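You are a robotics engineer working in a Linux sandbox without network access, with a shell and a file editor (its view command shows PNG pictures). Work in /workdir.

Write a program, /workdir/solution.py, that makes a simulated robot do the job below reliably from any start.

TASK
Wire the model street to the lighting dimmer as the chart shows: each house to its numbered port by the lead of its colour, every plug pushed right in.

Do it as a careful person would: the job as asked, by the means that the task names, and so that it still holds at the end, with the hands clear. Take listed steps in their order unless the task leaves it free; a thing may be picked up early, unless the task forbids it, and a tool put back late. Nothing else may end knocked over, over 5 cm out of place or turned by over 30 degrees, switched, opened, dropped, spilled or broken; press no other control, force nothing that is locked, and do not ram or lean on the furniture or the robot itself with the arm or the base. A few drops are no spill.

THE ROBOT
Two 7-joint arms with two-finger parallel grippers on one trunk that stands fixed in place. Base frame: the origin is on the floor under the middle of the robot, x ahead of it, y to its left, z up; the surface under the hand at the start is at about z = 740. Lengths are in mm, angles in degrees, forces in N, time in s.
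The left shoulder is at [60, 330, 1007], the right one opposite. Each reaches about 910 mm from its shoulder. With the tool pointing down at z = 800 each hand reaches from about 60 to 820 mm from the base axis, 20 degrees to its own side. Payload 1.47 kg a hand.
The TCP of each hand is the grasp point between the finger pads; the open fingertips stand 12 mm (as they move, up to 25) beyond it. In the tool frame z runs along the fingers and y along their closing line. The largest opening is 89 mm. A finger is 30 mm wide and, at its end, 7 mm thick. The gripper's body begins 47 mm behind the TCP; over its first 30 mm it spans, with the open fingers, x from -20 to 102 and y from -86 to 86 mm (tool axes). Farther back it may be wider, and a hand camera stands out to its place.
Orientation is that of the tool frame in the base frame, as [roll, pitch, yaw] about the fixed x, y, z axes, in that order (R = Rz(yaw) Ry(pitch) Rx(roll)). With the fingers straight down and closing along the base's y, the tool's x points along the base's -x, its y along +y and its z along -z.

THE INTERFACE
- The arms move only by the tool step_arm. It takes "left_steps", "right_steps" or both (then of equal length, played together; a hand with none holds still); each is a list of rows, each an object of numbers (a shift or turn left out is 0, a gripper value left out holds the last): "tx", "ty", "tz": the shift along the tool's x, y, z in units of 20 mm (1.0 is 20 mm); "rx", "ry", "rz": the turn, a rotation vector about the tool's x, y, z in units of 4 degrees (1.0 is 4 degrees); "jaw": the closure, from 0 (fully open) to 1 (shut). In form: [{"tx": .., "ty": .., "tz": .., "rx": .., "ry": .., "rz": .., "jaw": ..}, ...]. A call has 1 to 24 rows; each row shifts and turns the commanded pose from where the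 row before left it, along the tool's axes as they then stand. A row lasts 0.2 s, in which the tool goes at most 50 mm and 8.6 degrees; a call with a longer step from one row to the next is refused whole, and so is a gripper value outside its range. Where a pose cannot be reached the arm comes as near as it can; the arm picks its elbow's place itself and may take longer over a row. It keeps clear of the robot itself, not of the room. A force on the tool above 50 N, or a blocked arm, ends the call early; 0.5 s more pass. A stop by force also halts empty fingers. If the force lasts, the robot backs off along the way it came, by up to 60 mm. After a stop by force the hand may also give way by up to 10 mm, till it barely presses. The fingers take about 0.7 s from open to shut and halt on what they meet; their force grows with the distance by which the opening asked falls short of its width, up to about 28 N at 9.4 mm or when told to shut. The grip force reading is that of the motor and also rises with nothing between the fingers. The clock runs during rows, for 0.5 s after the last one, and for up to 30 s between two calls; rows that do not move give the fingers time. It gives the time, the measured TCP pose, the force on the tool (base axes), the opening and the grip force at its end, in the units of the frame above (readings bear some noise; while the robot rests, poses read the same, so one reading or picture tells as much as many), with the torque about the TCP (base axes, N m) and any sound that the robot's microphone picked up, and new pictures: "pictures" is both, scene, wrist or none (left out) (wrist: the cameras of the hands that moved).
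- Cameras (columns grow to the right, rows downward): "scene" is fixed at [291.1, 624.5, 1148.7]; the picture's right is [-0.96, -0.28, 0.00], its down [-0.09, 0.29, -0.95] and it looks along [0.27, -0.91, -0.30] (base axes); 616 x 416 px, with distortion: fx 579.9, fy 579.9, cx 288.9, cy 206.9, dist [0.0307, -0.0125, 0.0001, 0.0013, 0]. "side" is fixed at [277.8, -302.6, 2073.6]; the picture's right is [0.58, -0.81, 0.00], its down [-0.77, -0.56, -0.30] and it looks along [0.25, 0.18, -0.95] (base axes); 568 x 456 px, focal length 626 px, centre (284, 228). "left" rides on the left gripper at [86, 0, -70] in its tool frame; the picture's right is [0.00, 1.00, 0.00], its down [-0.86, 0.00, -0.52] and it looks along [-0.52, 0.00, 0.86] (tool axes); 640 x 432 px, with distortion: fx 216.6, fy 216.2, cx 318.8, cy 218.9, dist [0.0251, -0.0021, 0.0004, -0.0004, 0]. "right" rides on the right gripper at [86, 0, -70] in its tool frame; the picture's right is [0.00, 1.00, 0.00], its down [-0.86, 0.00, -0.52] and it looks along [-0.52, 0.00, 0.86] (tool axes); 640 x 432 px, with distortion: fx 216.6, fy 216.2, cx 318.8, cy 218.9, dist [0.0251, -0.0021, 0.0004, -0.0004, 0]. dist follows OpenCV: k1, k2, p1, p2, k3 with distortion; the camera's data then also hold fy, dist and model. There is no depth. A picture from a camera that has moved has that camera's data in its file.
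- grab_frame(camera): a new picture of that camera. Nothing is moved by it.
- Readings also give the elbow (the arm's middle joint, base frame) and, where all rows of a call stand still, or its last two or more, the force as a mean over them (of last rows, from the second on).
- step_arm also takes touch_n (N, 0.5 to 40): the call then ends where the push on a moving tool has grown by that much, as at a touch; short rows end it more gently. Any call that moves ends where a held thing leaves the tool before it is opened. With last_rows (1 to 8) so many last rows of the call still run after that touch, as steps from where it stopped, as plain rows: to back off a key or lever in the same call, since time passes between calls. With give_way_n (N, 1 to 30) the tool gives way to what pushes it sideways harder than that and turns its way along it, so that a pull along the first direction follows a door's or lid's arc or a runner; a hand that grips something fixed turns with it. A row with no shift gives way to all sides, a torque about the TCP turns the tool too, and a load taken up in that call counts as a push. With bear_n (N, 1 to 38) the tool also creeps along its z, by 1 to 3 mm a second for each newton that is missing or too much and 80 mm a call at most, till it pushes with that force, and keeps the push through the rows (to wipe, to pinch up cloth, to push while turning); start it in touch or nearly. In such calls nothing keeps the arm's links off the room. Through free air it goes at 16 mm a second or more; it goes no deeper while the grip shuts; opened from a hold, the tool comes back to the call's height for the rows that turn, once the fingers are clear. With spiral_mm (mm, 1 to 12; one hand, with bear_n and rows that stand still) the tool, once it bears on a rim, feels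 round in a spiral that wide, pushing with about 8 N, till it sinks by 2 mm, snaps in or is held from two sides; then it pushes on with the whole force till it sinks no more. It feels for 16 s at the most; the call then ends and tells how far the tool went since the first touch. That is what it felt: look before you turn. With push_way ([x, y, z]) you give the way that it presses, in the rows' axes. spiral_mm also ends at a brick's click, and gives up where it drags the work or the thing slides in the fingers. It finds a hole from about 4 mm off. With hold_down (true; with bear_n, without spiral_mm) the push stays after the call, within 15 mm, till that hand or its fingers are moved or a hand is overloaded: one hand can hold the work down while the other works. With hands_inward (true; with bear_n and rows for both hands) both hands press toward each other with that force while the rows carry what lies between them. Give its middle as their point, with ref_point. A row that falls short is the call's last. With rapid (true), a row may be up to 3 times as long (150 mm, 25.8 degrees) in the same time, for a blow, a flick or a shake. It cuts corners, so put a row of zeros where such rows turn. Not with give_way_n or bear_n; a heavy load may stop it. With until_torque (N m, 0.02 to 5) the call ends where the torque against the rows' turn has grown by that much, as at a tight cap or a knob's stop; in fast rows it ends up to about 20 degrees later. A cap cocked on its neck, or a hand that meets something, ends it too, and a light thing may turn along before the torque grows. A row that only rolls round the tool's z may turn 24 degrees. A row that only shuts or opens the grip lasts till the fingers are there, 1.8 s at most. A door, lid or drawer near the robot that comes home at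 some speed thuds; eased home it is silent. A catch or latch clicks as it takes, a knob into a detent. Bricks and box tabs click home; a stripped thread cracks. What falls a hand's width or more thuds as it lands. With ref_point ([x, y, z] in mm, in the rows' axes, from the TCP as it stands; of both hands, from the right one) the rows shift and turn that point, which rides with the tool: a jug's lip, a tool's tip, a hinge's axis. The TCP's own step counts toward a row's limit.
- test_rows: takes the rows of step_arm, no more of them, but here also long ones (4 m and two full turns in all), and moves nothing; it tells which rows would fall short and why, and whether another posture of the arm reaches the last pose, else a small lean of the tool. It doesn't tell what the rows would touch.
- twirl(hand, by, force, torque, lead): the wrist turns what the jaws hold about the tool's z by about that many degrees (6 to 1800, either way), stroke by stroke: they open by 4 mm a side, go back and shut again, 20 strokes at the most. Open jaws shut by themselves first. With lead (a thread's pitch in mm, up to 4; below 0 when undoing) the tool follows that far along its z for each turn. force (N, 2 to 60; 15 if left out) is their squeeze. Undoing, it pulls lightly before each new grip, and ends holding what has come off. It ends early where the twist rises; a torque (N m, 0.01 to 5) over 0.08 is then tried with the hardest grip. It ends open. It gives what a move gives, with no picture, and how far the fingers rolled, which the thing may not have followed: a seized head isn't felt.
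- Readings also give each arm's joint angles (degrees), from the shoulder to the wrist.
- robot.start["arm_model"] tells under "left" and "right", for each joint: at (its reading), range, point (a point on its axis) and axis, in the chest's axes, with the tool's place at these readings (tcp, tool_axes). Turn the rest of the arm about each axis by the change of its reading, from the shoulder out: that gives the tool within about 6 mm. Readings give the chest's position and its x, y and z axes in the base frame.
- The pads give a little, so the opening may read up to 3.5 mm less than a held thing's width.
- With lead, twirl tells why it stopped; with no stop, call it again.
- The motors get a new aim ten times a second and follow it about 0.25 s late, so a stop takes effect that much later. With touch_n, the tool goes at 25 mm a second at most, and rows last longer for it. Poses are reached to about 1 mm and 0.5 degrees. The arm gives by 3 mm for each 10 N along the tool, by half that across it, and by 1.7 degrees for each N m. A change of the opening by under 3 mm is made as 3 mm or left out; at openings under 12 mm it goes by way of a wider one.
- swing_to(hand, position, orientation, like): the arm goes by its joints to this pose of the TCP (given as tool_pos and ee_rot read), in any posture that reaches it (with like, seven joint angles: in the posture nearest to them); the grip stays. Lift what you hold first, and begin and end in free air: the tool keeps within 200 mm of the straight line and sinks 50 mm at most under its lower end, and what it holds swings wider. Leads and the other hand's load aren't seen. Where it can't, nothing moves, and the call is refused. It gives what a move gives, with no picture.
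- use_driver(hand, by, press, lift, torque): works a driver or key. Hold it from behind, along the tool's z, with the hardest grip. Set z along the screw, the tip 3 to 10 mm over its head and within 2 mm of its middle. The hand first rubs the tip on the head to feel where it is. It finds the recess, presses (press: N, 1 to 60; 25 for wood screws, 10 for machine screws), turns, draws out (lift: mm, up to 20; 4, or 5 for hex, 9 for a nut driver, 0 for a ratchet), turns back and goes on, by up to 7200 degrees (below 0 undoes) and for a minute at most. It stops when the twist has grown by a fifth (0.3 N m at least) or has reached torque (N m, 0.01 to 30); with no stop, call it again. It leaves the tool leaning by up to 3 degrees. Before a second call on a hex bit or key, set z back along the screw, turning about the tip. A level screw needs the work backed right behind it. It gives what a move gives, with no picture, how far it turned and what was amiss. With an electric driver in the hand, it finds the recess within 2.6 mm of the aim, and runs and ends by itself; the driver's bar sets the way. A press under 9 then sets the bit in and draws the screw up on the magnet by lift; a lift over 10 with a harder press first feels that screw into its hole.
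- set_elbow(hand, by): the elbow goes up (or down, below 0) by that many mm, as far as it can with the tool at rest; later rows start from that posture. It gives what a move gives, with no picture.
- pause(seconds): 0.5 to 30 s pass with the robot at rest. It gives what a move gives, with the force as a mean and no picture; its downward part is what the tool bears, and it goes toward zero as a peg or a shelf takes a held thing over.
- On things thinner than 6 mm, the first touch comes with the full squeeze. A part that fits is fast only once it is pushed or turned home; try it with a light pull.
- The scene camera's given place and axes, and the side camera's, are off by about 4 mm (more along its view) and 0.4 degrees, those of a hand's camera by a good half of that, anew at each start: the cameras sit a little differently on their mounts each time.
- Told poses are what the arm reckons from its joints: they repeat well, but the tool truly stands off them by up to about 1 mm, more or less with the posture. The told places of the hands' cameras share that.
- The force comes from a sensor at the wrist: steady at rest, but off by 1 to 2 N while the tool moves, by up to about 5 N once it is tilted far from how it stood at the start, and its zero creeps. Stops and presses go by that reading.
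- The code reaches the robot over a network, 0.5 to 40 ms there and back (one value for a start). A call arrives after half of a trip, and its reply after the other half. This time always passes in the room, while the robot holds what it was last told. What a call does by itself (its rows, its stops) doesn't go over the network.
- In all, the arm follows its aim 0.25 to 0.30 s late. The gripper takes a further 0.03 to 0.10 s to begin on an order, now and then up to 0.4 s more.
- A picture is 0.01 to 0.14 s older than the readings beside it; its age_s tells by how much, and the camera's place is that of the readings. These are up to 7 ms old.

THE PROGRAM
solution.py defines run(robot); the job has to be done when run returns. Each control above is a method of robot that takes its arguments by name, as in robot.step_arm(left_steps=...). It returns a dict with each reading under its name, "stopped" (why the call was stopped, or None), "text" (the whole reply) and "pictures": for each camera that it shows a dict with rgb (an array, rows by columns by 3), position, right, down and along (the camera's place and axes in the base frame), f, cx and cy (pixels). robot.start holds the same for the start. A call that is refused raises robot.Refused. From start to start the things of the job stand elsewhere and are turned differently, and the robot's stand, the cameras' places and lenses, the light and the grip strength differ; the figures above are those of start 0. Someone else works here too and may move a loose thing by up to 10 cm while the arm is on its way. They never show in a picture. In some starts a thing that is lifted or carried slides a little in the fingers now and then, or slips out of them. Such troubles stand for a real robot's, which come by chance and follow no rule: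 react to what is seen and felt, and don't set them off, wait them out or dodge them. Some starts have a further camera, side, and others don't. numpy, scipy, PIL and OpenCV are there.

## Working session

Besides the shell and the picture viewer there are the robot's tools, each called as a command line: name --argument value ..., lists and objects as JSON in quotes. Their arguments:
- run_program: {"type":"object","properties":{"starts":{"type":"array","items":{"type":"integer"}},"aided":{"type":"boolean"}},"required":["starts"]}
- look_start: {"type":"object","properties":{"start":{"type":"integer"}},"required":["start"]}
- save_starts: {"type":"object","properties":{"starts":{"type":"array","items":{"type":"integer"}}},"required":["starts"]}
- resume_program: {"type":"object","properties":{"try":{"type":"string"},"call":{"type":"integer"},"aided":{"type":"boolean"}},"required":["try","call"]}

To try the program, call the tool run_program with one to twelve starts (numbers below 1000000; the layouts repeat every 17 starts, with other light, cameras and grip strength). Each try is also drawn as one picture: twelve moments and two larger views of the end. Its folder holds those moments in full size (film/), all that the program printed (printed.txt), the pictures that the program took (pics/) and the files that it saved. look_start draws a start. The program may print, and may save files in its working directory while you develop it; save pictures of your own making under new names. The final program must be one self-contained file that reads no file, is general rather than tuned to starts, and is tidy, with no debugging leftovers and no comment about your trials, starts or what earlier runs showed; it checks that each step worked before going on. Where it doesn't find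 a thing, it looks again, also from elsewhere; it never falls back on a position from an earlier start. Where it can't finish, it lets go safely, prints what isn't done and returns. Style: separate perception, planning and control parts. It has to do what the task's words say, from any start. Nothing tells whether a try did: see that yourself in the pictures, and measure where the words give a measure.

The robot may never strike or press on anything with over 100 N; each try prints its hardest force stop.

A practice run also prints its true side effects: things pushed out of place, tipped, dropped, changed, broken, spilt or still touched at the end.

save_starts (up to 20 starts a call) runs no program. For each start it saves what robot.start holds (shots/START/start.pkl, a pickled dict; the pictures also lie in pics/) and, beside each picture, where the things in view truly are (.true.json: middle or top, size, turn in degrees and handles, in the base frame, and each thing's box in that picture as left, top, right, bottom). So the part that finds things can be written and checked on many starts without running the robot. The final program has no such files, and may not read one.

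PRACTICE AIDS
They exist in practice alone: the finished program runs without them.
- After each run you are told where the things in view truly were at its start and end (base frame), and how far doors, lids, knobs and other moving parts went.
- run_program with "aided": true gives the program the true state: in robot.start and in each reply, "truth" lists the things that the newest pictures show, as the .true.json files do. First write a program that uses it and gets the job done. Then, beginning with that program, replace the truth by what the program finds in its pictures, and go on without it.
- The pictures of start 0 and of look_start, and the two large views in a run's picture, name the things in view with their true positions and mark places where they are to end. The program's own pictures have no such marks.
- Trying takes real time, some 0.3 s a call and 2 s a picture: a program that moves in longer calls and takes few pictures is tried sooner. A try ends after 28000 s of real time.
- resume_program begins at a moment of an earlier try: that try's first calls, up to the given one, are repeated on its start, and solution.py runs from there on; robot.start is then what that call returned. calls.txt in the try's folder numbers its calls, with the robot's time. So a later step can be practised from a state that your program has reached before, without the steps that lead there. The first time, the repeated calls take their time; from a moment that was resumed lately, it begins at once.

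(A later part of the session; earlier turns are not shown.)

```bash
cd /workdir && cat src/d2_moves.py
```

```text
def take_way(hand, way, pose):
    if way.posture is not None:
        hand.swing(pose, way.posture)
        stopped = hand.state["stopped"]
    else:
        start = hand.pose
        start[3] = pose[3] - way.turn
        stopped = hand.move(*np.linspace(start, pose, 4)[1:])
    if stopped or np.linalg.norm((hand.pose - pose)[:3]) > 15:
        raise Trouble("the arm did not get to where it should")


def travel(hand, room, *route, later=()):
    """Go through free air along a route of poses, in a posture that suits all of it and the later poses."""
    take_way(hand, plan_way(hand.arm, room, hand.joints, hand.pose, [[*route, *later]])[0], route[0])
    if len(route) > 1 and hand.move(*route[1:]):
        raise Trouble("the arm met something on its way")


def rise(hand, room):
    """Draw back along the fingers and go up to the height for travelling, minding any pull on them."""
    def go_up(*first):
        """Straight up, unless turning or going aside on the way is much easier on the arm."""
        top = rising_poses(hand.pose, room)[1]
        changes = np.array([(0, aside, 0, turn, 0, 0) for aside in (0, 70) for turn in (0, 30, -30, 60, -60)])
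        costs = [hand.strain_on([*first, top + change]) + 3 * change.any() + np.abs(change).sum() / 30 for change in changes]
        return not hand.move(*first, top + changes[np.argmin(costs)], stride=20, touch_n=6, settle=0)

    if hand.pose[2] > RISEN_Z - 5 or go_up(*[backed_off(hand.pose, 40)] * int(hand.pose[2] < CARRY_Z)):
        return
    for twist in (0, 120, -120, -120, 120, 120):
        # A cord hangs on a finger: go the way it pulls till it is slack, and unwind it.
        pull = unit(hand.reading("wrist_force") * [1, 1, 0] + 1e-6)
        slack = make_pose(hand.pose[:3] + 35 * pull, hand.pose[3])
        slack = at_height(clear_of_faces(slack, room), max(slack[2] - 50, CARRY_Z - 20))
        unwinding = [slack, slack + [0, 0, 0, twist, 0, 0]]
        if hand.strain_on(unwinding) < Arm.UNSAFE:
            hand.move(*unwinding, touch_n=10, opening=WORK_OPENING)
            if go_up():
                return
    raise Stuck("a cord is caught on the fingers")


def grip(hand, grasp):
    """From above a grasp, feel down to it and shut the fingers. Tells whether they got all the way down."""
    above = backed_off(grasp.pose, (hand.pose - grasp.pose)[2] / -orientation(grasp.pose)[2, 2])
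    if hand.move(above, backed_off(grasp.pose, 40), backed_off(grasp.pose, 16), stride=25, opening=grasp.opening):
        raise Trouble("the fingers met something above the plug")
    hand.move(backed_off(grasp.pose, -3 * grasp.by_touch), stride=2, touch_n=3)
    shortfall = (grasp.pose - hand.pose)[:3] @ hand.axes[:, 2]
    if shortfall > (6 if grasp.by_touch and grasp.width > 2 * CORD_RADIUS else 3):
        raise Trouble("the fingers landed on something")
    sinking = (grasp.opening - grasp.width) / 2 * np.tan(np.radians(abs(grasp.pose[5])))  # the lower tip rises as it shuts
    hand.run_rows([{"tz": sinking / 20}, {"jaw": 1.0}, {}])
    if not max(1, grasp.width - 7) < hand.opening < grasp.width + 3:
        raise Trouble("the fingers do not hold what they should")
    return shortfall < 2.5


def holds_plug(hand):
    """Whether the fingers are shut on a plug's body and nothing else."""
    return abs(hand.opening - 2 * BODY_RADIUS + 0.5) < 1.8


def carry(hand, *waypoints):
    """Move a held plug, stopping as soon as its cord pulls."""
    stopped = hand.move(*waypoints, stride=20, touch_n=8)
    if stopped:
        hand.run_rows([{}] * 3)
    if not holds_plug(hand):
        raise Trouble("the plug has slipped from the fingers")
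    if stopped:
        raise Trouble("the cord has caught on something")


def slide(hand, grasp, shift):
    hand.move(*sliding_poses(hand.pose, grasp, shift), stride=8, touch_n=8)


def draw_out(hand, room):
    """Pull a lead out by its pinched cord, as far as it comes freely, and lower it again."""
    hand.move(*drawing_poses(hand.pose, room), stride=20, touch_n=6)
    hand.move(at_height(hand.pose, TABLE_Z + 50), stride=20, touch_n=10)


def lay_down(hand, shift):
    """Lower the held plug to the table, this far from where it is, and stop as it touches."""
    down = at_height(make_pose(hand.pose[:3] + shift, hand.pose[3]), TABLE_Z + fingertip_depth(hand.opening) - 3)
    if not hand.move(at_height(down, max(hand.pose[2], down[2] + 25)), at_height(down, down[2] + 18), stride=20, touch_n=10):
        hand.move(down, stride=2.5, touch_n=3)


class Plugging:
    """One plug being pushed into one socket, by feel. Begin it with the hand touching nothing."""

    def __init__(self, hand, socket, hold, lean):
        self.hand, self.socket, self.hold, self.lean = hand, socket, hold, lean
        self.rest_force = hand.reading("wrist_force")
        self.veer = 0.35 * UP  # shift across for each mm pushed that makes up for the way the arm bends
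        hand.heard = ""

    def pose(self, depth):
        return plugging_pose(self.socket, self.hold, self.lean, depth)

    @property
    def tip(self):
        return self.hand.pose[:3] + self.hand.axes @ pin_in_tool(self.hold)

    @property
    def depth(self):
        return (self.tip - self.socket.centre) @ self.socket.inward

    @property
    def force(self):
        return self.hand.reading("wrist_force") - self.rest_force

    @property
    def push(self):
        return -self.force @ self.socket.inward

    @property
    def snapped(self):
        return "snap" in self.hand.heard

    def find_hole(self):
        """Bring the pin into the socket's mouth, feeling round for it if it meets the rim."""
        self.hand.move(self.pose(-6), self.pose(10), stride=3, touch_n=5)
        for reach in (3, 6):
            if self.depth < 4:
                way = (self.socket.inward @ self.hand.axes).tolist()
                self.hand.run_rows([{}] * 3, bear_n=8, spiral_mm=reach, push_way=way)
        if self.depth < 4:
            raise Trouble("the pin did not find the hole")

    def step(self, wanted_push):
        """One step toward a push, giving way to side forces and keeping the plug straight."""
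        hand, socket = self.hand, self.socket
        advance = np.clip(0.4 * (wanted_push - self.push), -6, 2.5)
        giving = np.clip(0.15 * self.force @ socket.left, -1, 1) * socket.left + np.clip(0.2 * self.force[2], -1.5, 1.5) * UP
        self.veer = np.clip(self.veer + 0.06 * max(advance, 0) * giving, -0.6, 0.6)
        shift = advance * (socket.inward + self.veer) + giving
        turn = 0.7 * Rotation.from_matrix(hand.axes.T @ orientation(self.pose(0))).as_rotvec(degrees=True)
        hand.run_rows([make_row(shift @ hand.axes, np.clip(turn, -2, 2))], ref_point=pin_in_tool(self.hold).tolist())

    def press(self, most):
        """Push till the plug snaps in, slides in the fingers or takes the most force; then ease off.

        After the snap it is pushed on firmly against its stop. Tells whether it is home.
        """
        for _ in range(12):
            if self.snapped or self.push > most or self.depth > PIN_LENGTH + 2.5:
                break
            self.step(most + 4)
        bottomed = self.hold is SHOULDER_HOLD and self.push > 25 and abs(self.depth - PIN_LENGTH) < 2.7
        for _ in range(5):
            if self.snapped and self.push < 15:
                self.step(most)
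        for _ in range(6):
            if self.push > 3:
                self.step(0)
        return self.snapped or bottomed

    def press_on_shoulder(self):
        """Push a plug that is part way in by the back of its body, where it cannot slide."""
        self.hand.set_opening(20)
        self.hold = SHOULDER_HOLD
        if self.hand.move(self.pose(3), stride=5, touch_n=6):
            return False
        self.hand.set_opening(2 * BOOT_RADII[1] + 1.5)
        self.hand.move(self.pose(PIN_LENGTH + 4), stride=2, touch_n=5)
        return self.press(38)
```

```bash
cd /workdir && cat src/e1_job.py src/z_debug.py
```

```text
# ======================================================================================
# The job
# ======================================================================================

MOST_ROUNDS, MOST_CHECKS = 45, 10
SURVEY_SHIFTS = ((0, 0), (-50, 0), (0, 130), (0, -110), (60, 0))


@dataclass
class Connection:
    colour: str
    socket: Socket
    name: str
    filled: bool = False  # a plug is in the socket,
    home: bool = False    # and pushed right in,
    firmed: bool = False  # which a second push has borne out


@dataclass
class Choice:
    """A plug to deal with, as a survey shows it, and the room with the other plugs in it."""
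    end: LeadEnd
    room: Room
    grasp: Grasp


class Job:
    def __init__(self, robot):
        self.robot = robot
        self.hand = Hand(robot, "right")
        self.hand.wall = self.hand.arm.points[0, 1] - 160
        self.room = Room(self.hand.wall)
        self.connections = []
        self.loose = []  # the plugs on the table, as last seen
        self.tried = []  # grasps that did not get a plug in
        self.checks = 0  # how often the sockets have been inspected
        self.aim_errors = []  # where seated plugs were felt to be, from where their sockets were seen

    def empty(self, colour=None):
        return [c for c in self.connections if not c.filled and colour in (None, c.colour)]

    def seated_plugs(self, colour=None):
        return [c.socket.plug(c.colour) for c in self.connections if c.filled and colour in (None, c.colour)]

    def look_from(self, pose):
        travel(self.hand, self.room, pose)
        return self.hand.look()

    # ---- Before the wiring ----

    def park_other_hand(self):
        other = Hand(self.robot, "left")
        other.move(make_pose([260, 310, 990], 5), settle=0)
        self.hand.state = other.state

    def find_sockets(self):
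        """Look over the table till both rows of sockets show; gives the views of them."""
        hand, pictures = self.hand, []
        for x, y in ((540, -170), (500, -70), (500, -270), (580, -170)):
            for pose in (make_pose([x, y, TABLE_Z + 220], 0, 12), make_pose([x, y, TABLE_Z + 165], 0, 30)):
                travel(hand, self.room, pose)
                pictures.append(hand.picture())
            hand.mount = calibrate_mount([hand.view(picture) for picture in pictures])
            views = [hand.view(picture) for picture in pictures]
            rows = find_socket_rows(views)
            if rows:
                rows = [refine_row(row, views) for row in rows]
                hand.wall = rows[-1][-1].centre[1] - 150
                self.room = Room(hand.wall, rows)
                hand.white = table_white(views[0], self.room.sockets)
                return views
        raise Trouble("the sockets were not found")

    def read_wiring(self, views):
        """Read the labels from close by and the chart from above, from new places till both are clear."""
        for aside, chart_z in ((0, 275), (12, 245), (-12, 305), (25, 275)):
            for row in self.room.rows:
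                middle = (row[0].centre + row[-1].centre) / 2 + aside * row[0].left
                views.append(self.look_from(make_pose(middle - 56 * row[0].inward + 80 * UP, row[0].heading, 28)))
            self.room = Room(self.room.wall, [refine_row(row, views) for row in self.room.rows])
            self.hand.move(at_height(self.hand.pose, TRAVEL_Z), settle=0)
            texts = read_chart(self.look_from(make_pose(self.room.middle + [10, 4 * aside, chart_z], 0, 42)))
            wiring = texts and find_wiring(texts, self.room.rows, views)
            if wiring:
                self.connections = [Connection(colour, socket, f"the {colour} lead's plug in its {place}")
                                    for colour, ends in wiring.items() for socket, place in zip(ends, ("house", "port"))]
                return
        raise Trouble("the chart could not be read")

    # ---- Choosing a plug ----

    def survey(self, turn):
        """A view of the table, from another place at each turn."""
        ahead, aside = SURVEY_SHIFTS[turn % len(SURVEY_SHIFTS)]
        return self.look_from(at_height(make_pose(self.room.middle + [ahead - 128, aside, 0]), TRAVEL_Z + 5))

    def choose_plug(self, view):
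        """The plug to take next: those near the faces before cords cover them, and one lead after the other.

        A very awkward grasp is taken only after pulling the plug out by its cord has been tried.
        """
        self.loose = [plug for colour in LEAD_COLOURS if self.empty(colour) for plug in
                      find_lying(view, colour, self.room.area, self.seated_plugs(colour), len(self.empty(colour)), self.loose)]
        best, least = None, np.inf
        for plug in sorted(self.loose, key=lambda plug: self.room.standoff(plug.centre)):
            setbacks = sum(np.linalg.norm((grasp.pose[:3] - plug.centre)[:2]) < 20 for grasp in self.tried)
            cost = min(self.room.standoff(plug.centre), 120) / 8 + 5 * len(self.empty(plug.colour))
            cost += 2 * setbacks + min(4, lack(plug.quality, 0.8, 0.15))
            if cost < least and setbacks < 5:
                end = LeadEnd(view, plug)
                room = self.room.with_plugs(self.seated_plugs() + [other for other in self.loose if other is not plug])
                grasp = choose_grasp(plug_grasps(end), room, self.tried)
                if grasp and grasp.cost < 17 + 5 * self.checks and cost + 0.4 * grasp.cost < least:
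                    best, least = Choice(end, room, grasp), cost + 0.4 * grasp.cost
        return best

    def find_plug(self, first):
        """Survey the table from one place after the other till there is a plug to take."""
        for turn in range(first, first + len(SURVEY_SHIFTS)):
            choice = self.choose_plug(self.survey(turn))
            if choice:
                return choice
        return None

    def free_lead(self, colour, turn):
        """Bring out a plug that can't be seen or got at, by its cord."""
        hand, anchors, room = self.hand, self.seated_plugs(colour), self.room.with_plugs(self.seated_plugs())
        grasp = choose_grasp(cord_grasps(self.survey(turn), colour, room.area, anchors), room, self.tried)
        if grasp:
            self.go_above(grasp, [Plan([grasp.pose, *drawing_poses(grasp.pose, room)])], room)
            grasp = choose_grasp(cord_grasps(hand.look(), colour, around(grasp.pose, 25), anchors), room, self.tried, grasp.pose[3])
        if not grasp:
            raise Trouble(f"the {colour} cord lies free nowhere")
        self.tried.append(grasp)
        grip(hand, grasp)
        draw_out(hand, room)

    # ---- One plug ----

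    def free_spot(self, choice, plug, **manner):
        anchors = [seated.centre for seated in self.seated_plugs(plug.colour)]
        return shift_to_free_spot(choice.end, plug, choice.room, anchors[0] if anchors else None, **manner)

    def sliding_shift(self, choice, plug, grasp):
        freed = Plug(plug.colour, escaped(make_pose(plug.centre), grasp)[:3], plug.heading)
        return self.free_spot(choice, freed, dragged=not grasp.lifts, trailing=grasp.width == 2 * CORD_RADIUS)

    def plans(self, choice, plug, grasp):
        if grasp.firm:
            return [plan for c in self.empty(plug.colour) for plan in plugging_plans(grasp, c.socket, choice.room)]
        return [sliding_plan(grasp, self.sliding_shift(choice, plug, grasp), choice.room)]

    def go_above(self, grasp, plans, room):
        """Go to see a grasp from close by, in a posture that suits the easiest of the plans. Gives its cost."""
        hand, viewpoint = self.hand, viewpoint_above(grasp, room)
        high = at_height(viewpoint, TRAVEL_Z)
        ways = plan_way(hand.arm, self.room, hand.joints, hand.pose, [[high, viewpoint, *plan.route] for plan in plans])
        costs = [way.cost + plan.cost for way, plan in zip(ways, plans)]
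        take_way(hand, ways[np.argmin(costs)], high)
        if hand.move(viewpoint, settle=2):
            raise Trouble("the arm met something on its way")
        return min(costs)

    def look_closely(self, plug):
        """The plug as it lies now, seen from above its grasp."""
        view = self.hand.look()
        found = find_lying(view, plug.colour, around(plug.centre, 20), self.seated_plugs(plug.colour), 2, [plug])
        if not found:
            raise Trouble(f"the {plug.colour} plug is no longer where it was")
        return LeadEnd(view, min(found, key=lambda other: np.linalg.norm(other.point(10) - plug.point(10))))

    def approach(self, choice):
        """Go to the chosen plug and settle on a grasp from close by. Gives the plug, the grasp and a plan.

        If that grasp needs the hand turned or the arm in another posture, go at it a second time.
        """
        hand, plug, grasp = self.hand, choice.end.plug, choice.grasp
        plans = self.plans(choice, plug, grasp)
        for again in (False, True):
            expected, heading = self.go_above(grasp, plans, choice.room), grasp.pose[3]
            end = self.look_closely(plug)
            plug, grasp = end.plug, choose_grasp(plug_grasps(end), choice.room, self.tried, heading if again else None)
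            if grasp is None:
                raise Trouble(f"there is no room to grasp the {plug.colour} plug")
            plans = self.plans(choice, plug, grasp)
            costs = [hand.strain_on(plan.route) + plan.cost for plan in plans]
            if abs(wrap(grasp.pose[3] - heading)) < 35 and min(costs) < (Arm.UNSAFE if again else expected + 6):
                return plug, grasp, plans[np.argmin(costs)]
            rise(hand, self.room)
        raise Trouble(f"the arm has no room to move the {plug.colour} plug")

    def felt_socket(self, connection):
        error = np.clip(np.median(self.aim_errors, 0), -3, 3) if self.aim_errors else 0
        return Socket(connection.socket.centre + error, connection.socket.heading)

    def plug_in(self, plan, hold):
        """Carry the lifted plug to its socket and push it home."""
        connection = next(c for c in self.connections if c.socket is plan.socket)
        hand, socket, lean = self.hand, self.felt_socket(connection), plan.lean
        stage = staging_pose(socket, lean, hand.pose[3] + plan.turn)
        carry(hand, hand.pose, stage, make_pose(plugging_pose(socket, hold, lean, -20)[:3], *stage[3:]))
        plugging = Plugging(hand, socket, hold, lean)
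        try:
            plugging.find_hole()
        except Trouble:
            hand.move(shifted(hand.pose, -45 * socket.inward), stride=5, touch_n=8)
            raise
        connection.filled = True
        connection.home = plugging.press(30)
        if connection.home:
            self.aim_errors.append(plugging.tip - PIN_LENGTH * socket.inward - connection.socket.centre)
        else:
            connection.home = plugging.press_on_shoulder()

    def take_and_plug_in(self, choice, plug, grasp, plan):
        """With the plug gripped firmly: plug it in, or else lay it down again."""
        hand = self.hand
        x, _, z = (plug.centre - hand.pose[:3]) @ hand.axes
        try:
            freed = escaped(shifted(hand.pose, UP), grasp)
            carry(hand, freed, *lifting_poses(freed, self.room))
            self.plug_in(plan, np.array([x, z]))
        except Trouble:
            if holds_plug(hand):
                held = Plug(plug.colour, hand.pose[:3] + hand.axes @ [x, 0, z], hand.pose[3])
                lay_down(hand, self.free_spot(choice, held))
            raise

    def handle(self, choice):
        """Plug one plug in, or else leave it where it is easier to take."""
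        hand, grasp, wanted = self.hand, choice.grasp, len(self.empty())
        try:
            plug, grasp, plan = self.approach(choice)
            if grip(hand, grasp) and grasp.firm and holds_plug(hand):
                self.take_and_plug_in(choice, plug, grasp, plan)
            else:
                slide(hand, grasp, self.sliding_shift(choice, plug, grasp))
        finally:
            if len(self.empty()) == wanted:
                self.tried.append(grasp)
            hand.set_opening(max(grasp.opening, 18))

    # ---- The whole ----

    def inspect(self):
        """Look down on both rows and note which sockets have their plugs, and which of these are home."""
        self.checks += 1
        for row in self.room.rows:
            view = self.look_from(make_pose((row[0].centre + row[-1].centre) / 2 + 12 * row[0].inward + 135 * UP, row[0].heading - 15))
            fits = [(c, *fit_seated(view, c.colour, c.socket)) for c in self.connections if any(c.socket is s for s in row)]
            usual_gap = np.clip(np.median([gap * connection.home for connection, _, gap in fits]), -2.5, 2.5)
            for connection, plug, gap in fits:
                connection.filled = plug.quality > 0.45 and gap < PIN_LENGTH
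                connection.home &= connection.filled and (gap < usual_gap + 3 or connection.firmed)

    def push_home(self, connection):
        """Push a plug that is only part way into its socket."""
        socket = self.felt_socket(connection)
        behind = plugging_pose(socket, SHOULDER_HOLD, 0, -2)
        self.hand.set_opening(WORK_OPENING)
        travel(self.hand, self.room, at_height(behind, TRAVEL_Z), at_height(behind, CARRY_Z + 10),
               later=[behind, *rising_poses(behind, self.room)])
        if self.hand.move(behind, stride=4, touch_n=5):
            raise Trouble("the fingers landed on something")
        connection.home = connection.firmed = Plugging(self.hand, socket, SHOULDER_HOLD, 0).press_on_shoulder()

    def set_right(self, lacking, turn):
        """Push home a plug that is part way in, or else go after one that is lacking and was not found."""
        part_way = [c for c in self.connections if c.filled and not c.home]
        try:
            if part_way:
                self.push_home(part_way[turn % len(part_way)])
            elif lacking:
                self.free_lead(lacking[turn % len(lacking)].colour, turn)
        finally:
            self.hand.set_opening(WORK_OPENING)

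    def wire(self):
        """Deal with one plug after the other till a look at the sockets shows all of them home."""
        self.hand.set_opening(WORK_OPENING)
        setbacks = 0
        for _ in range(MOST_ROUNDS):
            try:
                choice = self.find_plug(setbacks // 2) if self.empty() else None
                if choice:
                    self.handle(choice)
                    setbacks = 0
                else:
                    lacking = self.empty()
                    self.inspect()
                    if all(c.home for c in self.connections) or self.checks > MOST_CHECKS:
                        return
                    self.set_right([c for c in lacking if not c.filled], self.checks - 1)
            except (Trouble, self.robot.Refused) as trouble:
                print(f"Trying again: {trouble}.")
                setbacks += 1
            rise(self.hand, self.room)


def run(robot):
    job = Job(robot)
    try:
        job.park_other_hand()
        job.read_wiring(job.find_sockets())
        job.wire()
    except (Trouble, Stuck, robot.Refused) as trouble:
        print(f"Giving up: {trouble}.")
        job.hand.set_opening(max(job.hand.opening, WORK_OPENING))
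    if not job.connections:
        print("Not done: none of the wiring.")
    for connection in job.connections:
        if not connection.home:
            print(f"Not done: {connection.name}.")


# ---------------------------------------------------------------- development only
import pickle as _pickle, time as _time, traceback as _tb, sys as _sys, builtins as _b
_LOG = []; _OUT = open('trace.txt', 'w'); _JOB = []
def _say(*a):
    _b.print(*a, file=_OUT); _OUT.flush()
def print(*a):
    _say('>>', *a); _b.print(*a)
def _r(v):
    if isinstance(v, np.ndarray): return v.round(1).tolist()
    if isinstance(v, (float, np.floating)): return round(float(v), 2)
    if isinstance(v, Plug): return f'{v.colour}{_r(v.centre)} h{v.heading:.0f} q{v.quality:.2f}'
    if isinstance(v, Grasp): return f'G{_r(v.pose)} o{v.opening} w{v.width:.0f} {"touch" if v.by_touch else "high"} {"firm" if v.firm else "loose"} e{v.escape:.0f} c{v.cost:.1f}'
    if isinstance(v, LeadEnd): return _r(v.plug)
    if isinstance(v, Choice): return _r([v.end, v.grasp])
    if isinstance(v, Connection): return f'{v.colour}->{_r(v.socket.centre)}'
    if isinstance(v, Plan): return f'[to->{_r(v.socket.centre)}, {v.lean}, {_r(v.turn)}]' if v.socket else '[to->[0, 0, 0], 0, 0]'
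    if isinstance(v, Room): return ''
    if isinstance(v, Socket): return _r(v.centre)
    if isinstance(v, (list, tuple)): return '[' + ', '.join(str(_r(x)) for x in v if not isinstance(x, View)) + ']'
    return v
def _tell(owner, name, args=False):
    f = owner[name] if isinstance(owner, dict) else getattr(owner, name, None)
    if f is None: return
    def g(*a, **k):
        out = f(*a, **k); _say('#', name, _r(out), *([_r(a[1:])] if args else [])); return out
    owner.__setitem__(name, g) if isinstance(owner, dict) else setattr(owner, name, g)
for _n in ('choose_plug', 'approach', 'go_above'): _tell(Job, _n)
for _n in ('slide', 'lay_down'): _tell(globals(), _n, True)
for _n in ('press', 'press_on_shoulder'): _tell(Plugging, _n)
for _n in ('fit_seated', 'grip', 'draw_out'): _tell(globals(), _n)
_fh = Plugging.find_hole
def staged(s):
    if 'truth' in s.hand.robot.start: s.hand.picture()
    return _fh(s)
Plugging.find_hole = staged
_init = Job.__init__
def _init2(s, r): _init(s, r); _JOB.append(s)
Job.__init__ = _init2
class _Spy:
    def __init__(s, robot):
        s._r = robot; s.start = robot.start; s.Refused = robot.Refused; s.last = robot.start
    def __getattr__(s, name):
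        f = getattr(s._r, name)
        def call(**k):
            g = f(**k)
            fr = _sys._getframe(1); who = []
            while fr and len(who) < 2:
                if fr.f_code.co_name not in ('run_rows', 'move', 'picture', 'look', 'g', 'swing', 'look_from', 'take_way', 'set_opening'): who.append(fr.f_code.co_name)
                fr = fr.f_back
            if name == 'grab_frame':
                c = k['camera']; d = dict(g['pictures'][c]); L = s.last
                d.update(cam=c, tag=who[0], truth=g.get('truth'), t=L['time_s'], tcp=np.array(L['right_tool_pos']),
                         tool=Rotation.from_euler('xyz', L['right_ee_rot'], degrees=True).as_matrix(), opening=L['right_opening'])
                _LOG.append(d); _say(f'   pic {len(_LOG)-1} {who[0]}')
            elif 'time_s' in g:
                s.last = g
                p = pose_from_axes(g['right_tool_pos'], Rotation.from_euler('xyz', g['right_ee_rot'], degrees=True).as_matrix())
                ex = [l[:90] for l in g['text'].split('\n') if not l.startswith(('time_s', 'left', 'right', 'chest', 'stopped', 'truth', 'stops so far')) and l.strip()]
                if 'out of reach' in g['text']: ex.append('OUT OF REACH')
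                st = (g['stopped'] or ''); st = 'TOUCH' if 'as was asked' in st else st[st.find(':') + 1:][:60]
                _say('  ', 'SWING' if name == 'swing_to' else '.', who[0], g['time_s'], _r(p), 'F', np.round(g['right_wrist_force']).astype(int).tolist(), 'g', g['right_grasp_force'], 'op', g['right_opening'],
                      'q', np.round(g['right_joint angles']).astype(int).tolist(), st, ex or '')
            return g
        return call
_run = run
def run(robot):
    t = _time.process_time()
    try:
        _run(_Spy(robot))
    except Exception:
        _say(_tb.format_exc()); _b.print(_tb.format_exc()[-400:])
    finally:
        _pickle.dump(_LOG, open('log.pkl', 'wb'))
        j = _JOB[0]
        _pickle.dump(dict(mount=j.hand.mount, white=j.hand.white, wall=j.room.wall, rows=[[(s.centre, s.heading) for s in r] for r in j.room.rows],
                          conn=[(c.colour, c.socket.centre, c.socket.heading, c.home) for c in j.connections]), open('job.pkl', 'wb'))
        _say('cpu', round(_time.process_time() - t, 1))
```

```bash
cd /workdir && cat src/b3_chart.py src/c3_grasps.py
```

```text
# ---- The chart ------------------------------------------------------------------------

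def find_bars(mask):
    """The left and right ends of the largest straight, roughly level bars in a mask."""
    count, labels, stats, _ = cv2.connectedComponentsWithStats((mask > 0.5).astype(np.uint8))
    bars = []
    for index in 1 + np.argsort(-stats[1:count, cv2.CC_STAT_AREA])[:12]:
        pixels = np.argwhere(labels == index)[:, ::-1].astype(float)
        if len(pixels) < 60:
            break
        middle = pixels.mean(0)
        _, spread, ways = np.linalg.svd(pixels - middle, full_matrices=False)
        way = ways[0] * np.sign(ways[0, 0])
        if spread[0] > 7 * spread[1] and way[0] > 0.7:
            bars.append(middle + np.outer(np.percentile((pixels - middle) @ way, [1, 99]), way))
    return bars[:4]


def flatten_chart(view, pitch=40):
    """The chart seen square on, the colours of its rows, and the bars' ends in that picture."""
    masks = {colour: mask[::-1, ::-1] for colour, mask in view.colours.items()}  # the camera is upside down
    grid = np.array([[(end, row) for end in (0, 1)] for row in range(len(masks))], float).reshape(-1, 2)
    fits = []
    for bars in itertools.product(*map(find_bars, masks.values())):
        order = np.argsort([bar[:, 1].mean() for bar in bars])
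        ends = np.array(bars)[order].reshape(-1, 2)
        warp = cv2.findHomography(grid, ends)[0]
        if warp is not None:
            error = np.abs(cv2.perspectiveTransform(grid[None], warp)[0] - ends).max()
            fits.append((error, [list(masks)[i] for i in order], warp))
    if not fits or min(fit[0] for fit in fits) > 2.5:
        return None
    _, colours, warp = min(fits, key=lambda fit: fit[0])
    middle = np.array(view.grey.shape[::-1]) - 1 - view.middle
    sides = np.linalg.norm(np.vstack([(warp[:2] - np.outer(middle, warp[2])) / view.focal[:, None], warp[2]]), axis=0)
    length = int(np.clip(pitch * sides[0] / sides[1], 2 * pitch, 10 * pitch))
    to_grid = np.array([[1 / length, 0, -1], [0, 1 / pitch, -0.5], [0, 0, 1]])
    paper = np.where(view.clear > 0, view.rgb.max(2), 0)[::-1, ::-1]
    flat = cv2.warpPerspective(paper, warp @ to_grid, (3 * length, len(colours) * pitch),
                               flags=cv2.INTER_CUBIC | cv2.WARP_INVERSE_MAP)
    return flat, colours, length


def ink_span(inked, start, gap):
    """The stretch of ink nearest to start, bridging gaps up to gap; None if it runs off the end."""
    places = np.flatnonzero(inked)
    if not len(places):
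        return None
    stretches = np.split(places, 1 + np.flatnonzero(np.diff(places) > gap))
    nearest = min(stretches, key=lambda stretch: np.abs(stretch - start).min())
    return None if nearest[0] == 0 or nearest[-1] == len(inked) - 1 else (nearest[0], nearest[-1] + 1)


def cut_out_text(strip, start):
    """The text nearest to column start of a strip of paper, as ink with a blank margin."""
    ink = np.clip(1 - strip / np.percentile(strip[:, max(0, start - 40):start + 40], 85), 0, 1)
    height = len(strip)
    columns = ink_span(ink[height // 7:-height // 7].max(0) > 0.25, start, height // 5)
    lines = columns and ink_span(ink[:, slice(*columns)].max(1) > 0.3, height // 2, 1)
    if not lines or lines[1] - lines[0] < height / 5:
        return None
    text = ink[lines[0] - 1:lines[1] + 1, max(0, columns[0] - 4):columns[1] + 4]
    return np.pad(np.maximum(text, 0.05), ((3, 3), (3, 3)), constant_values=0.05).astype(np.float32)


def read_chart(view):
    """For each lead's colour, the pictures of the texts left and right of its bar; or None."""
    chart = flatten_chart(view)
    if chart is None:
        return None
    flat, colours, length = chart
    texts = {colour: (cut_out_text(strip[:, :length - 4], length - 4), cut_out_text(strip[:, 2 * length + 4:], 0))
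             for colour, strip in zip(colours, np.split(flat, len(colours)))}
    return texts if all(text is not None for pair in texts.values() for text in pair) else None


def label_picture(views, socket):
    """The face above a socket, from the view that shows it best; half a millimetre a pixel."""
    plane = face_grid(socket, np.arange(-32, 32.1, 0.5), np.arange(31, 7.4, -0.5))

    def sharpness(view):
        corners = view.project(plane[[0, 0, -1, -1], [0, -1, -1, 0]]).astype(np.float32)
        return cv2.contourArea(corners) * view.sample(view.clear, plane).mean() ** 20

    view = max(views, key=sharpness)
    return view.sample(view.grey, plane)


def likeness(text, label):
    """How well a text from the chart matches the middle of a label, at the best size."""
    best = -1.0
    for height, stretch in itertools.product(np.geomspace(16, len(label), 14), (0.88, 1.0, 1.13)):
        width = round(height * stretch * text.shape[1] / len(text))
        if width < label.shape[1]:
            template = cv2.resize(text, (width, round(height)), interpolation=cv2.INTER_AREA)
            first = max(0, (label.shape[1] - width) // 2 - 7)
            best = max(best, cv2.matchTemplate(label[:, first:first + width + 14], template, cv2.TM_CCOEFF_NORMED).max())
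    return best


def match_texts(texts, labels):
    """Which label each text names, the mean likeness, and the lead over the next best reading."""
    table = np.array([[likeness(text, label) for label in labels] for text in texts])
    readings = sorted(((table[range(len(texts)), order].sum(), order)
                       for order in itertools.permutations(range(len(labels)), len(texts))), reverse=True)
    return readings[0][1], readings[0][0] / len(texts), readings[0][0] - readings[1][0]


def find_wiring(texts, rows, views):
    """For each lead's colour, its house's socket and its port; None unless the reading is clear."""
    labels = [[label_picture(views, socket) for socket in row] for row in rows]
    readings = []
    for sides in ((0, 1), (1, 0)):
        matches = [match_texts([pair[end] for pair in texts.values()], labels[side]) for end, side in enumerate(sides)]
        readings.append((min(match[1] for match in matches), sides, matches))
    fit, sides, matches = max(readings)
    if fit < 0.65 or min(match[2] for match in matches) < 0.15:
        return None
    return {colour: [rows[side][match[0][index]] for side, match in zip(sides, matches)]
            for index, colour in enumerate(texts)}


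# ---- Grasps ---------------------------------------------------------------------------

WORK_OPENING = 24.0

# Stations at which a lead can be pinched, and how wide it is there. The first two suit plugging in.
PINCHES = {-8: 12, -13: 12, -21: 12, 3: 12, 15: 12, 29: 3.5, -33: 7, -45: 4, -58: 4, -71: 4, -84: 4, -97: 4}


@dataclass
class Grasp:
    pose: np.ndarray
    opening: float            # on the way down
    width: float              # of what the fingers should find
    cost: float
    firm: bool = False        # good for pushing the plug home; else only for moving it to a better place
    by_touch: bool = True     # go down till the fingertips rest on something
    lifts: bool = True        # holds the plug off the table
    escape: float = 0.0       # how far to slide it along its length first, out from under other cords


def escape_for(station, covered, firm):
    """The slide that frees a plug pinched at this station from the cords over it, and a cost."""
    ahead, behind = covered[covered > station], covered[covered < station]
    if len(ahead):
        return ahead.min() - PIN_TIP - 10, 0.5 + 2 * (ahead.min() < BODY_BACK)
    return (behind.max() + 40, 1.5) if len(behind) and not firm else (0.0, 0.0)


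def side_grasps(end):
    """The lead between the fingers, which lean to keep off a face or stay high to clear cords."""
    covered, reach = end.covered_stations(), (-FINGER_HALF_WIDTH - 2, FINGER_HALF_WIDTH + 2)
    for (station, width), spare in itertools.product(PINCHES.items(), (12, 6)):
        if station < BOOT_END and station - FINGER_HALF_WIDTH < end.last_station:
            continue
        centre, heading, opening = end.point(station), end.heading(station), width + spare
        over = end.cord_length(centre, heading, reach, (0, width / 2 + 1))
        beside = end.cord_length(centre, heading, reach, (width / 2 + 1, opening / 2 + FINGER_THICKNESS + 1))
        on_body = width == 2 * BODY_RADIUS
        for lean, raised in [(lean, 0) for lean in range(-25, 26, 5) if on_body or not lean] + [(0, 4.6)] * on_body:
            tipping = np.radians(abs(lean))
            depth = (centre[2] - TABLE_Z - raised - (width / 2 + FINGER_THICKNESS) * np.sin(tipping)) / np.cos(tipping)
            pose = backed_off(make_pose(centre, heading, 0, lean), fingertip_depth(width) - depth)
            deep = not raised and (depth > 1.2 or not on_body)
            firm = deep and station in (-8, -13) and over + beside < 4
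            escape, cost = escape_for(station, covered, firm)
            cost += over / 1.5 + (2.5 + beside / 20 if raised else beside / 1.5)
            cost += abs(station + 8) / 30 + 0.3 * (spare < 12) + (lean / 15) ** 2
            if abs(lean) <= 10 or spare < 12:
                yield Grasp(pose, opening, width, cost, firm, not raised, deep, escape)


def end_grasps(end):
    """The body pinched lengthwise from above, which gets at a plug that lies right along a face."""
    plug, middle = end.plug, (BODY_BACK + BODY_FRONT) / 2
    clutter = end.cord_length(plug.point(middle), plug.heading, (-25, 25), (0, 8)) / 3
    for side, askew, pitch, overlap in itertools.product((-90, 90), (0, -8, 8), (0, 12), (9, 5, 2)):
        pose = make_pose(plug.point(middle) + 3.3 * UP, wrap(plug.heading + side + askew), pitch)
        pose = shifted(pose, orientation(pose) @ [FINGER_HALF_WIDTH - overlap, 0, -fingertip_depth(26)])
        yield Grasp(pose, 33, BODY_FRONT - BODY_BACK, 3 + clutter + (9 - overlap) / 3 + abs(askew) / 5 + pitch / 24, lifts=False)


def plug_grasps(end):
    return [*side_grasps(end), *end_grasps(end)]


def cord_grasps(view, colour, area, anchors):
    """Pinches of a lead anywhere on its cord, best far from where it is plugged in."""
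    z = TABLE_Z + fingertip_depth(2 * CORD_RADIUS)
    return [Grasp(at_height(make_pose(point, heading), z), 20, 2 * CORD_RADIUS,
                  cost + sum(lack(np.linalg.norm(point - anchor.centre), 280, 60) for anchor in anchors))
            for point, heading, cost in cord_stretches(view, colour, area)]


def choose_grasp(grasps, room, tried, heading=None):
    """The best grasp (near a heading) that has room and is unlike those tried in vain; or None."""
    grasps = [grasp for grasp in grasps if heading is None or abs(wrap(grasp.pose[3] - heading)) < 35]
    for grasp in grasps:
        alike = [other for other in tried if np.abs(wrap(other.pose - grasp.pose)).max() < 9 and other.width == grasp.width]
        grasp.cost += 6 * (not grasp.firm) + 3 * len(alike)
    best = None
    for grasp in sorted(grasps, key=lambda grasp: grasp.cost):
        if best is not None and grasp.cost >= best.cost:
            break
        clearance = room.clearance_at([backed_off(grasp.pose, d) for d in (0, 12, 25, 40, 70)], grasp.opening).min()
        grasp.cost += lack(clearance, 9, 4)
        if grasp.escape and room.clearance_at(escaped(grasp.pose, grasp), grasp.width) < 4:
            grasp.escape, grasp.cost = 0.0, grasp.cost + 3
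        if clearance > 2.5 and (best is None or grasp.cost < best.cost):
            best = grasp
    return best


def escaped(pose, grasp):
    return shifted(pose, grasp.escape * direction(grasp.pose[3]))


def viewpoint_above(grasp, room):
    """A pose that has the camera as low and as nearly straight over a grasp as there is room for."""
    tips, heading = backed_off(grasp.pose, -fingertip_depth(grasp.width))[:3], grasp.pose[3]
    offers = np.array(list(itertools.product((66, 44, 22, 0, -30), (70, 95, 125, 155))))
    poses = [make_pose(tips + ahead * direction(heading) + (up + 25) * UP, heading) for ahead, up in offers]
    return poses[np.argmin(lack(room.clearance_at(poses, WORK_OPENING), 14, 3) + offers @ [-1 / 30, 1 / 60])]


def shift_to_free_spot(end, plug, room, anchor, dragged=False, trailing=False):
    """The shift that brings a plug clear of cords, faces and other plugs, within reach of its anchor.

    A dragged plug should meet nothing on the way, and one that trails on its cord cannot be pushed.
    """
    shifts = table_grid((-132, -132), (133, 133), 0, 6).reshape(-1, 3)
    spots, (low, high) = plug.centre * [1, 1, 0] + LYING_Z * UP + shifts, room.area

    def clutter(centres, along, across):
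        patch = strip(0, plug.heading, np.arange(*along, 2.0), np.arange(-across, across + 1, 2.0)).reshape(-1, 3)
        return end.view.sample(end.clutter, centres[:, None] + patch, outside=0.1).sum(1)

    def crowding(centres, wanted):
        cost = 0
        for other in room.plugs:
            gaps = np.linalg.norm((centres[:, None] - other.point([-15, 0, 12, 25]))[..., :2], axis=2).min(1)
            cost = cost + lack(gaps, wanted + 0.6 * (other.centre[2] - LYING_Z), 6)
        return cost

    distance, standoff = np.linalg.norm(shifts, axis=1), room.standoff(spots)
    cost = distance / 40 + lack(distance, 15, 8) + crowding(spots, 36)
    cost += clutter(spots, (-30, 28), 20) / 5 + clutter(spots, (-38, 36), 28) / 40
    cost += lack(standoff, 70, 25) + lack(standoff, 36, 3) + lack(-standoff, -200, 10)
    cost += lack(spots[:, 1], low[1] + 150, 15) + lack(-spots[:, 1], 110 - high[1], 15)
    if anchor is not None:
        cost += lack(-np.linalg.norm(spots - anchor, axis=1), -330, 15)
    if dragged:
        way = [spots - part * shifts for part in (0.2, 0.4, 0.6, 0.8)]
        cost += distance / 60 + sum(clutter(centres, (-24, 24), 10) / 15 + crowding(centres, 20) for centres in way)
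    if trailing:
        cost += lack(-shifts @ plug.axis, -10, 10)
    return shifts[cost.argmin()]


# ---- Carrying and plugging in ---------------------------------------------------------

# A hold is where the plug's middle lies in the tool frame, as x and z.
USUAL_HOLD = np.array([-8.0, 19.5])
SHOULDER_HOLD = np.array([BODY_BACK - FINGER_HALF_WIDTH, 18.0])
PIN_LENGTH = PIN_TIP - BODY_FRONT


def pin_in_tool(hold):
    return np.array([hold[0] - PIN_TIP, 0, hold[1]])


def plugging_pose(socket, hold, lean, depth):
    """The pose that puts the held plug straight before a socket, its tip so deep in it."""
    pose = make_pose(socket.centre + depth * socket.inward, socket.heading, 0, lean)
    return shifted(pose, -orientation(pose) @ pin_in_tool(hold))


def clear_of_faces(pose, room):
    return shifted(pose, min(0, room.standoff(pose[:3]) - 65) * room.inward)


def lifting_poses(grasp_pose, room):
    """Up from a grasp, to upright at the height for carrying and clear of the faces."""
    lifted = backed_off(grasp_pose, 40)
    return [lifted, at_height(clear_of_faces(make_pose(lifted[:3], lifted[3]), room), CARRY_Z)]


def rising_poses(pose, room):
    """Up from the work with empty fingers, without turning."""
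    lifted, clear = lifting_poses(pose, room)
    return [lifted, make_pose([*clear[:2], RISEN_Z], *pose[3:])]


def staging_pose(socket, lean, heading):
    """Where a carried plug arrives before its socket; heading tells which way round it turned."""
    pose = at_height(plugging_pose(socket, USUAL_HOLD, lean, -70), CARRY_Z - 12)
    pose[3] = heading + wrap(pose[3] - heading)
    return pose


def sliding_poses(pose, grasp, shift):
    """A short way for what the fingers pinch: out from under other cords first, then over them if it may lift."""
    start = escaped(shifted(pose, 1.3 * UP), grasp)
    hop = 16 * grasp.lifts * UP
    return [start, shifted(start, hop), shifted(start, hop + shift), shifted(start, shift + hop / 4)]


def drawing_poses(pose, room):
    """High up with a pinched cord, so that its loose end comes out from wherever it is, and over the open table."""
    top = at_height(pose, RISEN_Z - 10)
    return [top, shifted(top, min(0, room.standoff(top[:3]) - 200) * room.inward)]


@dataclass
class Plan:
    """The hand's route from a grasp till it is up again; for plugging in, also where and how."""
    route: list
    cost: float = 0.0
    socket: Socket = None
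    lean: float = 0.0
    turn: float = 0.0


def sliding_plan(grasp, shift, room):
    poses = sliding_poses(grasp.pose, grasp, shift)
    return Plan([grasp.pose, *poses, *rising_poses(poses[-1], room)])


def plugging_plans(grasp, socket, room):
    """Each way of bringing a grasped plug to a socket.

    Plugs that still lie close under the socket would be harder to get at afterwards, which counts against it.
    """
    in_the_way = sum(lack(np.linalg.norm((plug.centre - socket.centre + 20 * socket.inward)[:2]), 110, 45)
                     for plug in room.plugs if plug.centre[2] <= LYING_Z)
    short, lifted = wrap(socket.heading - grasp.pose[3]), lifting_poses(escaped(grasp.pose, grasp), room)[1]
    for lean, turn in itertools.product((0, 10, -10, -20), (short, short - np.copysign(360, short))):
        stage = staging_pose(socket, lean, grasp.pose[3] + turn)
        home = make_pose(plugging_pose(socket, USUAL_HOLD, lean, PIN_LENGTH + 10)[:3], *stage[3:])
        cost = in_the_way + np.linalg.norm((stage - grasp.pose)[:3]) / 200 + (turn / 180) ** 2 + abs(lean) / 15
        yield Plan([grasp.pose, lifted, stage, home, *rising_poses(home, room)], cost, socket, lean, turn)
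```

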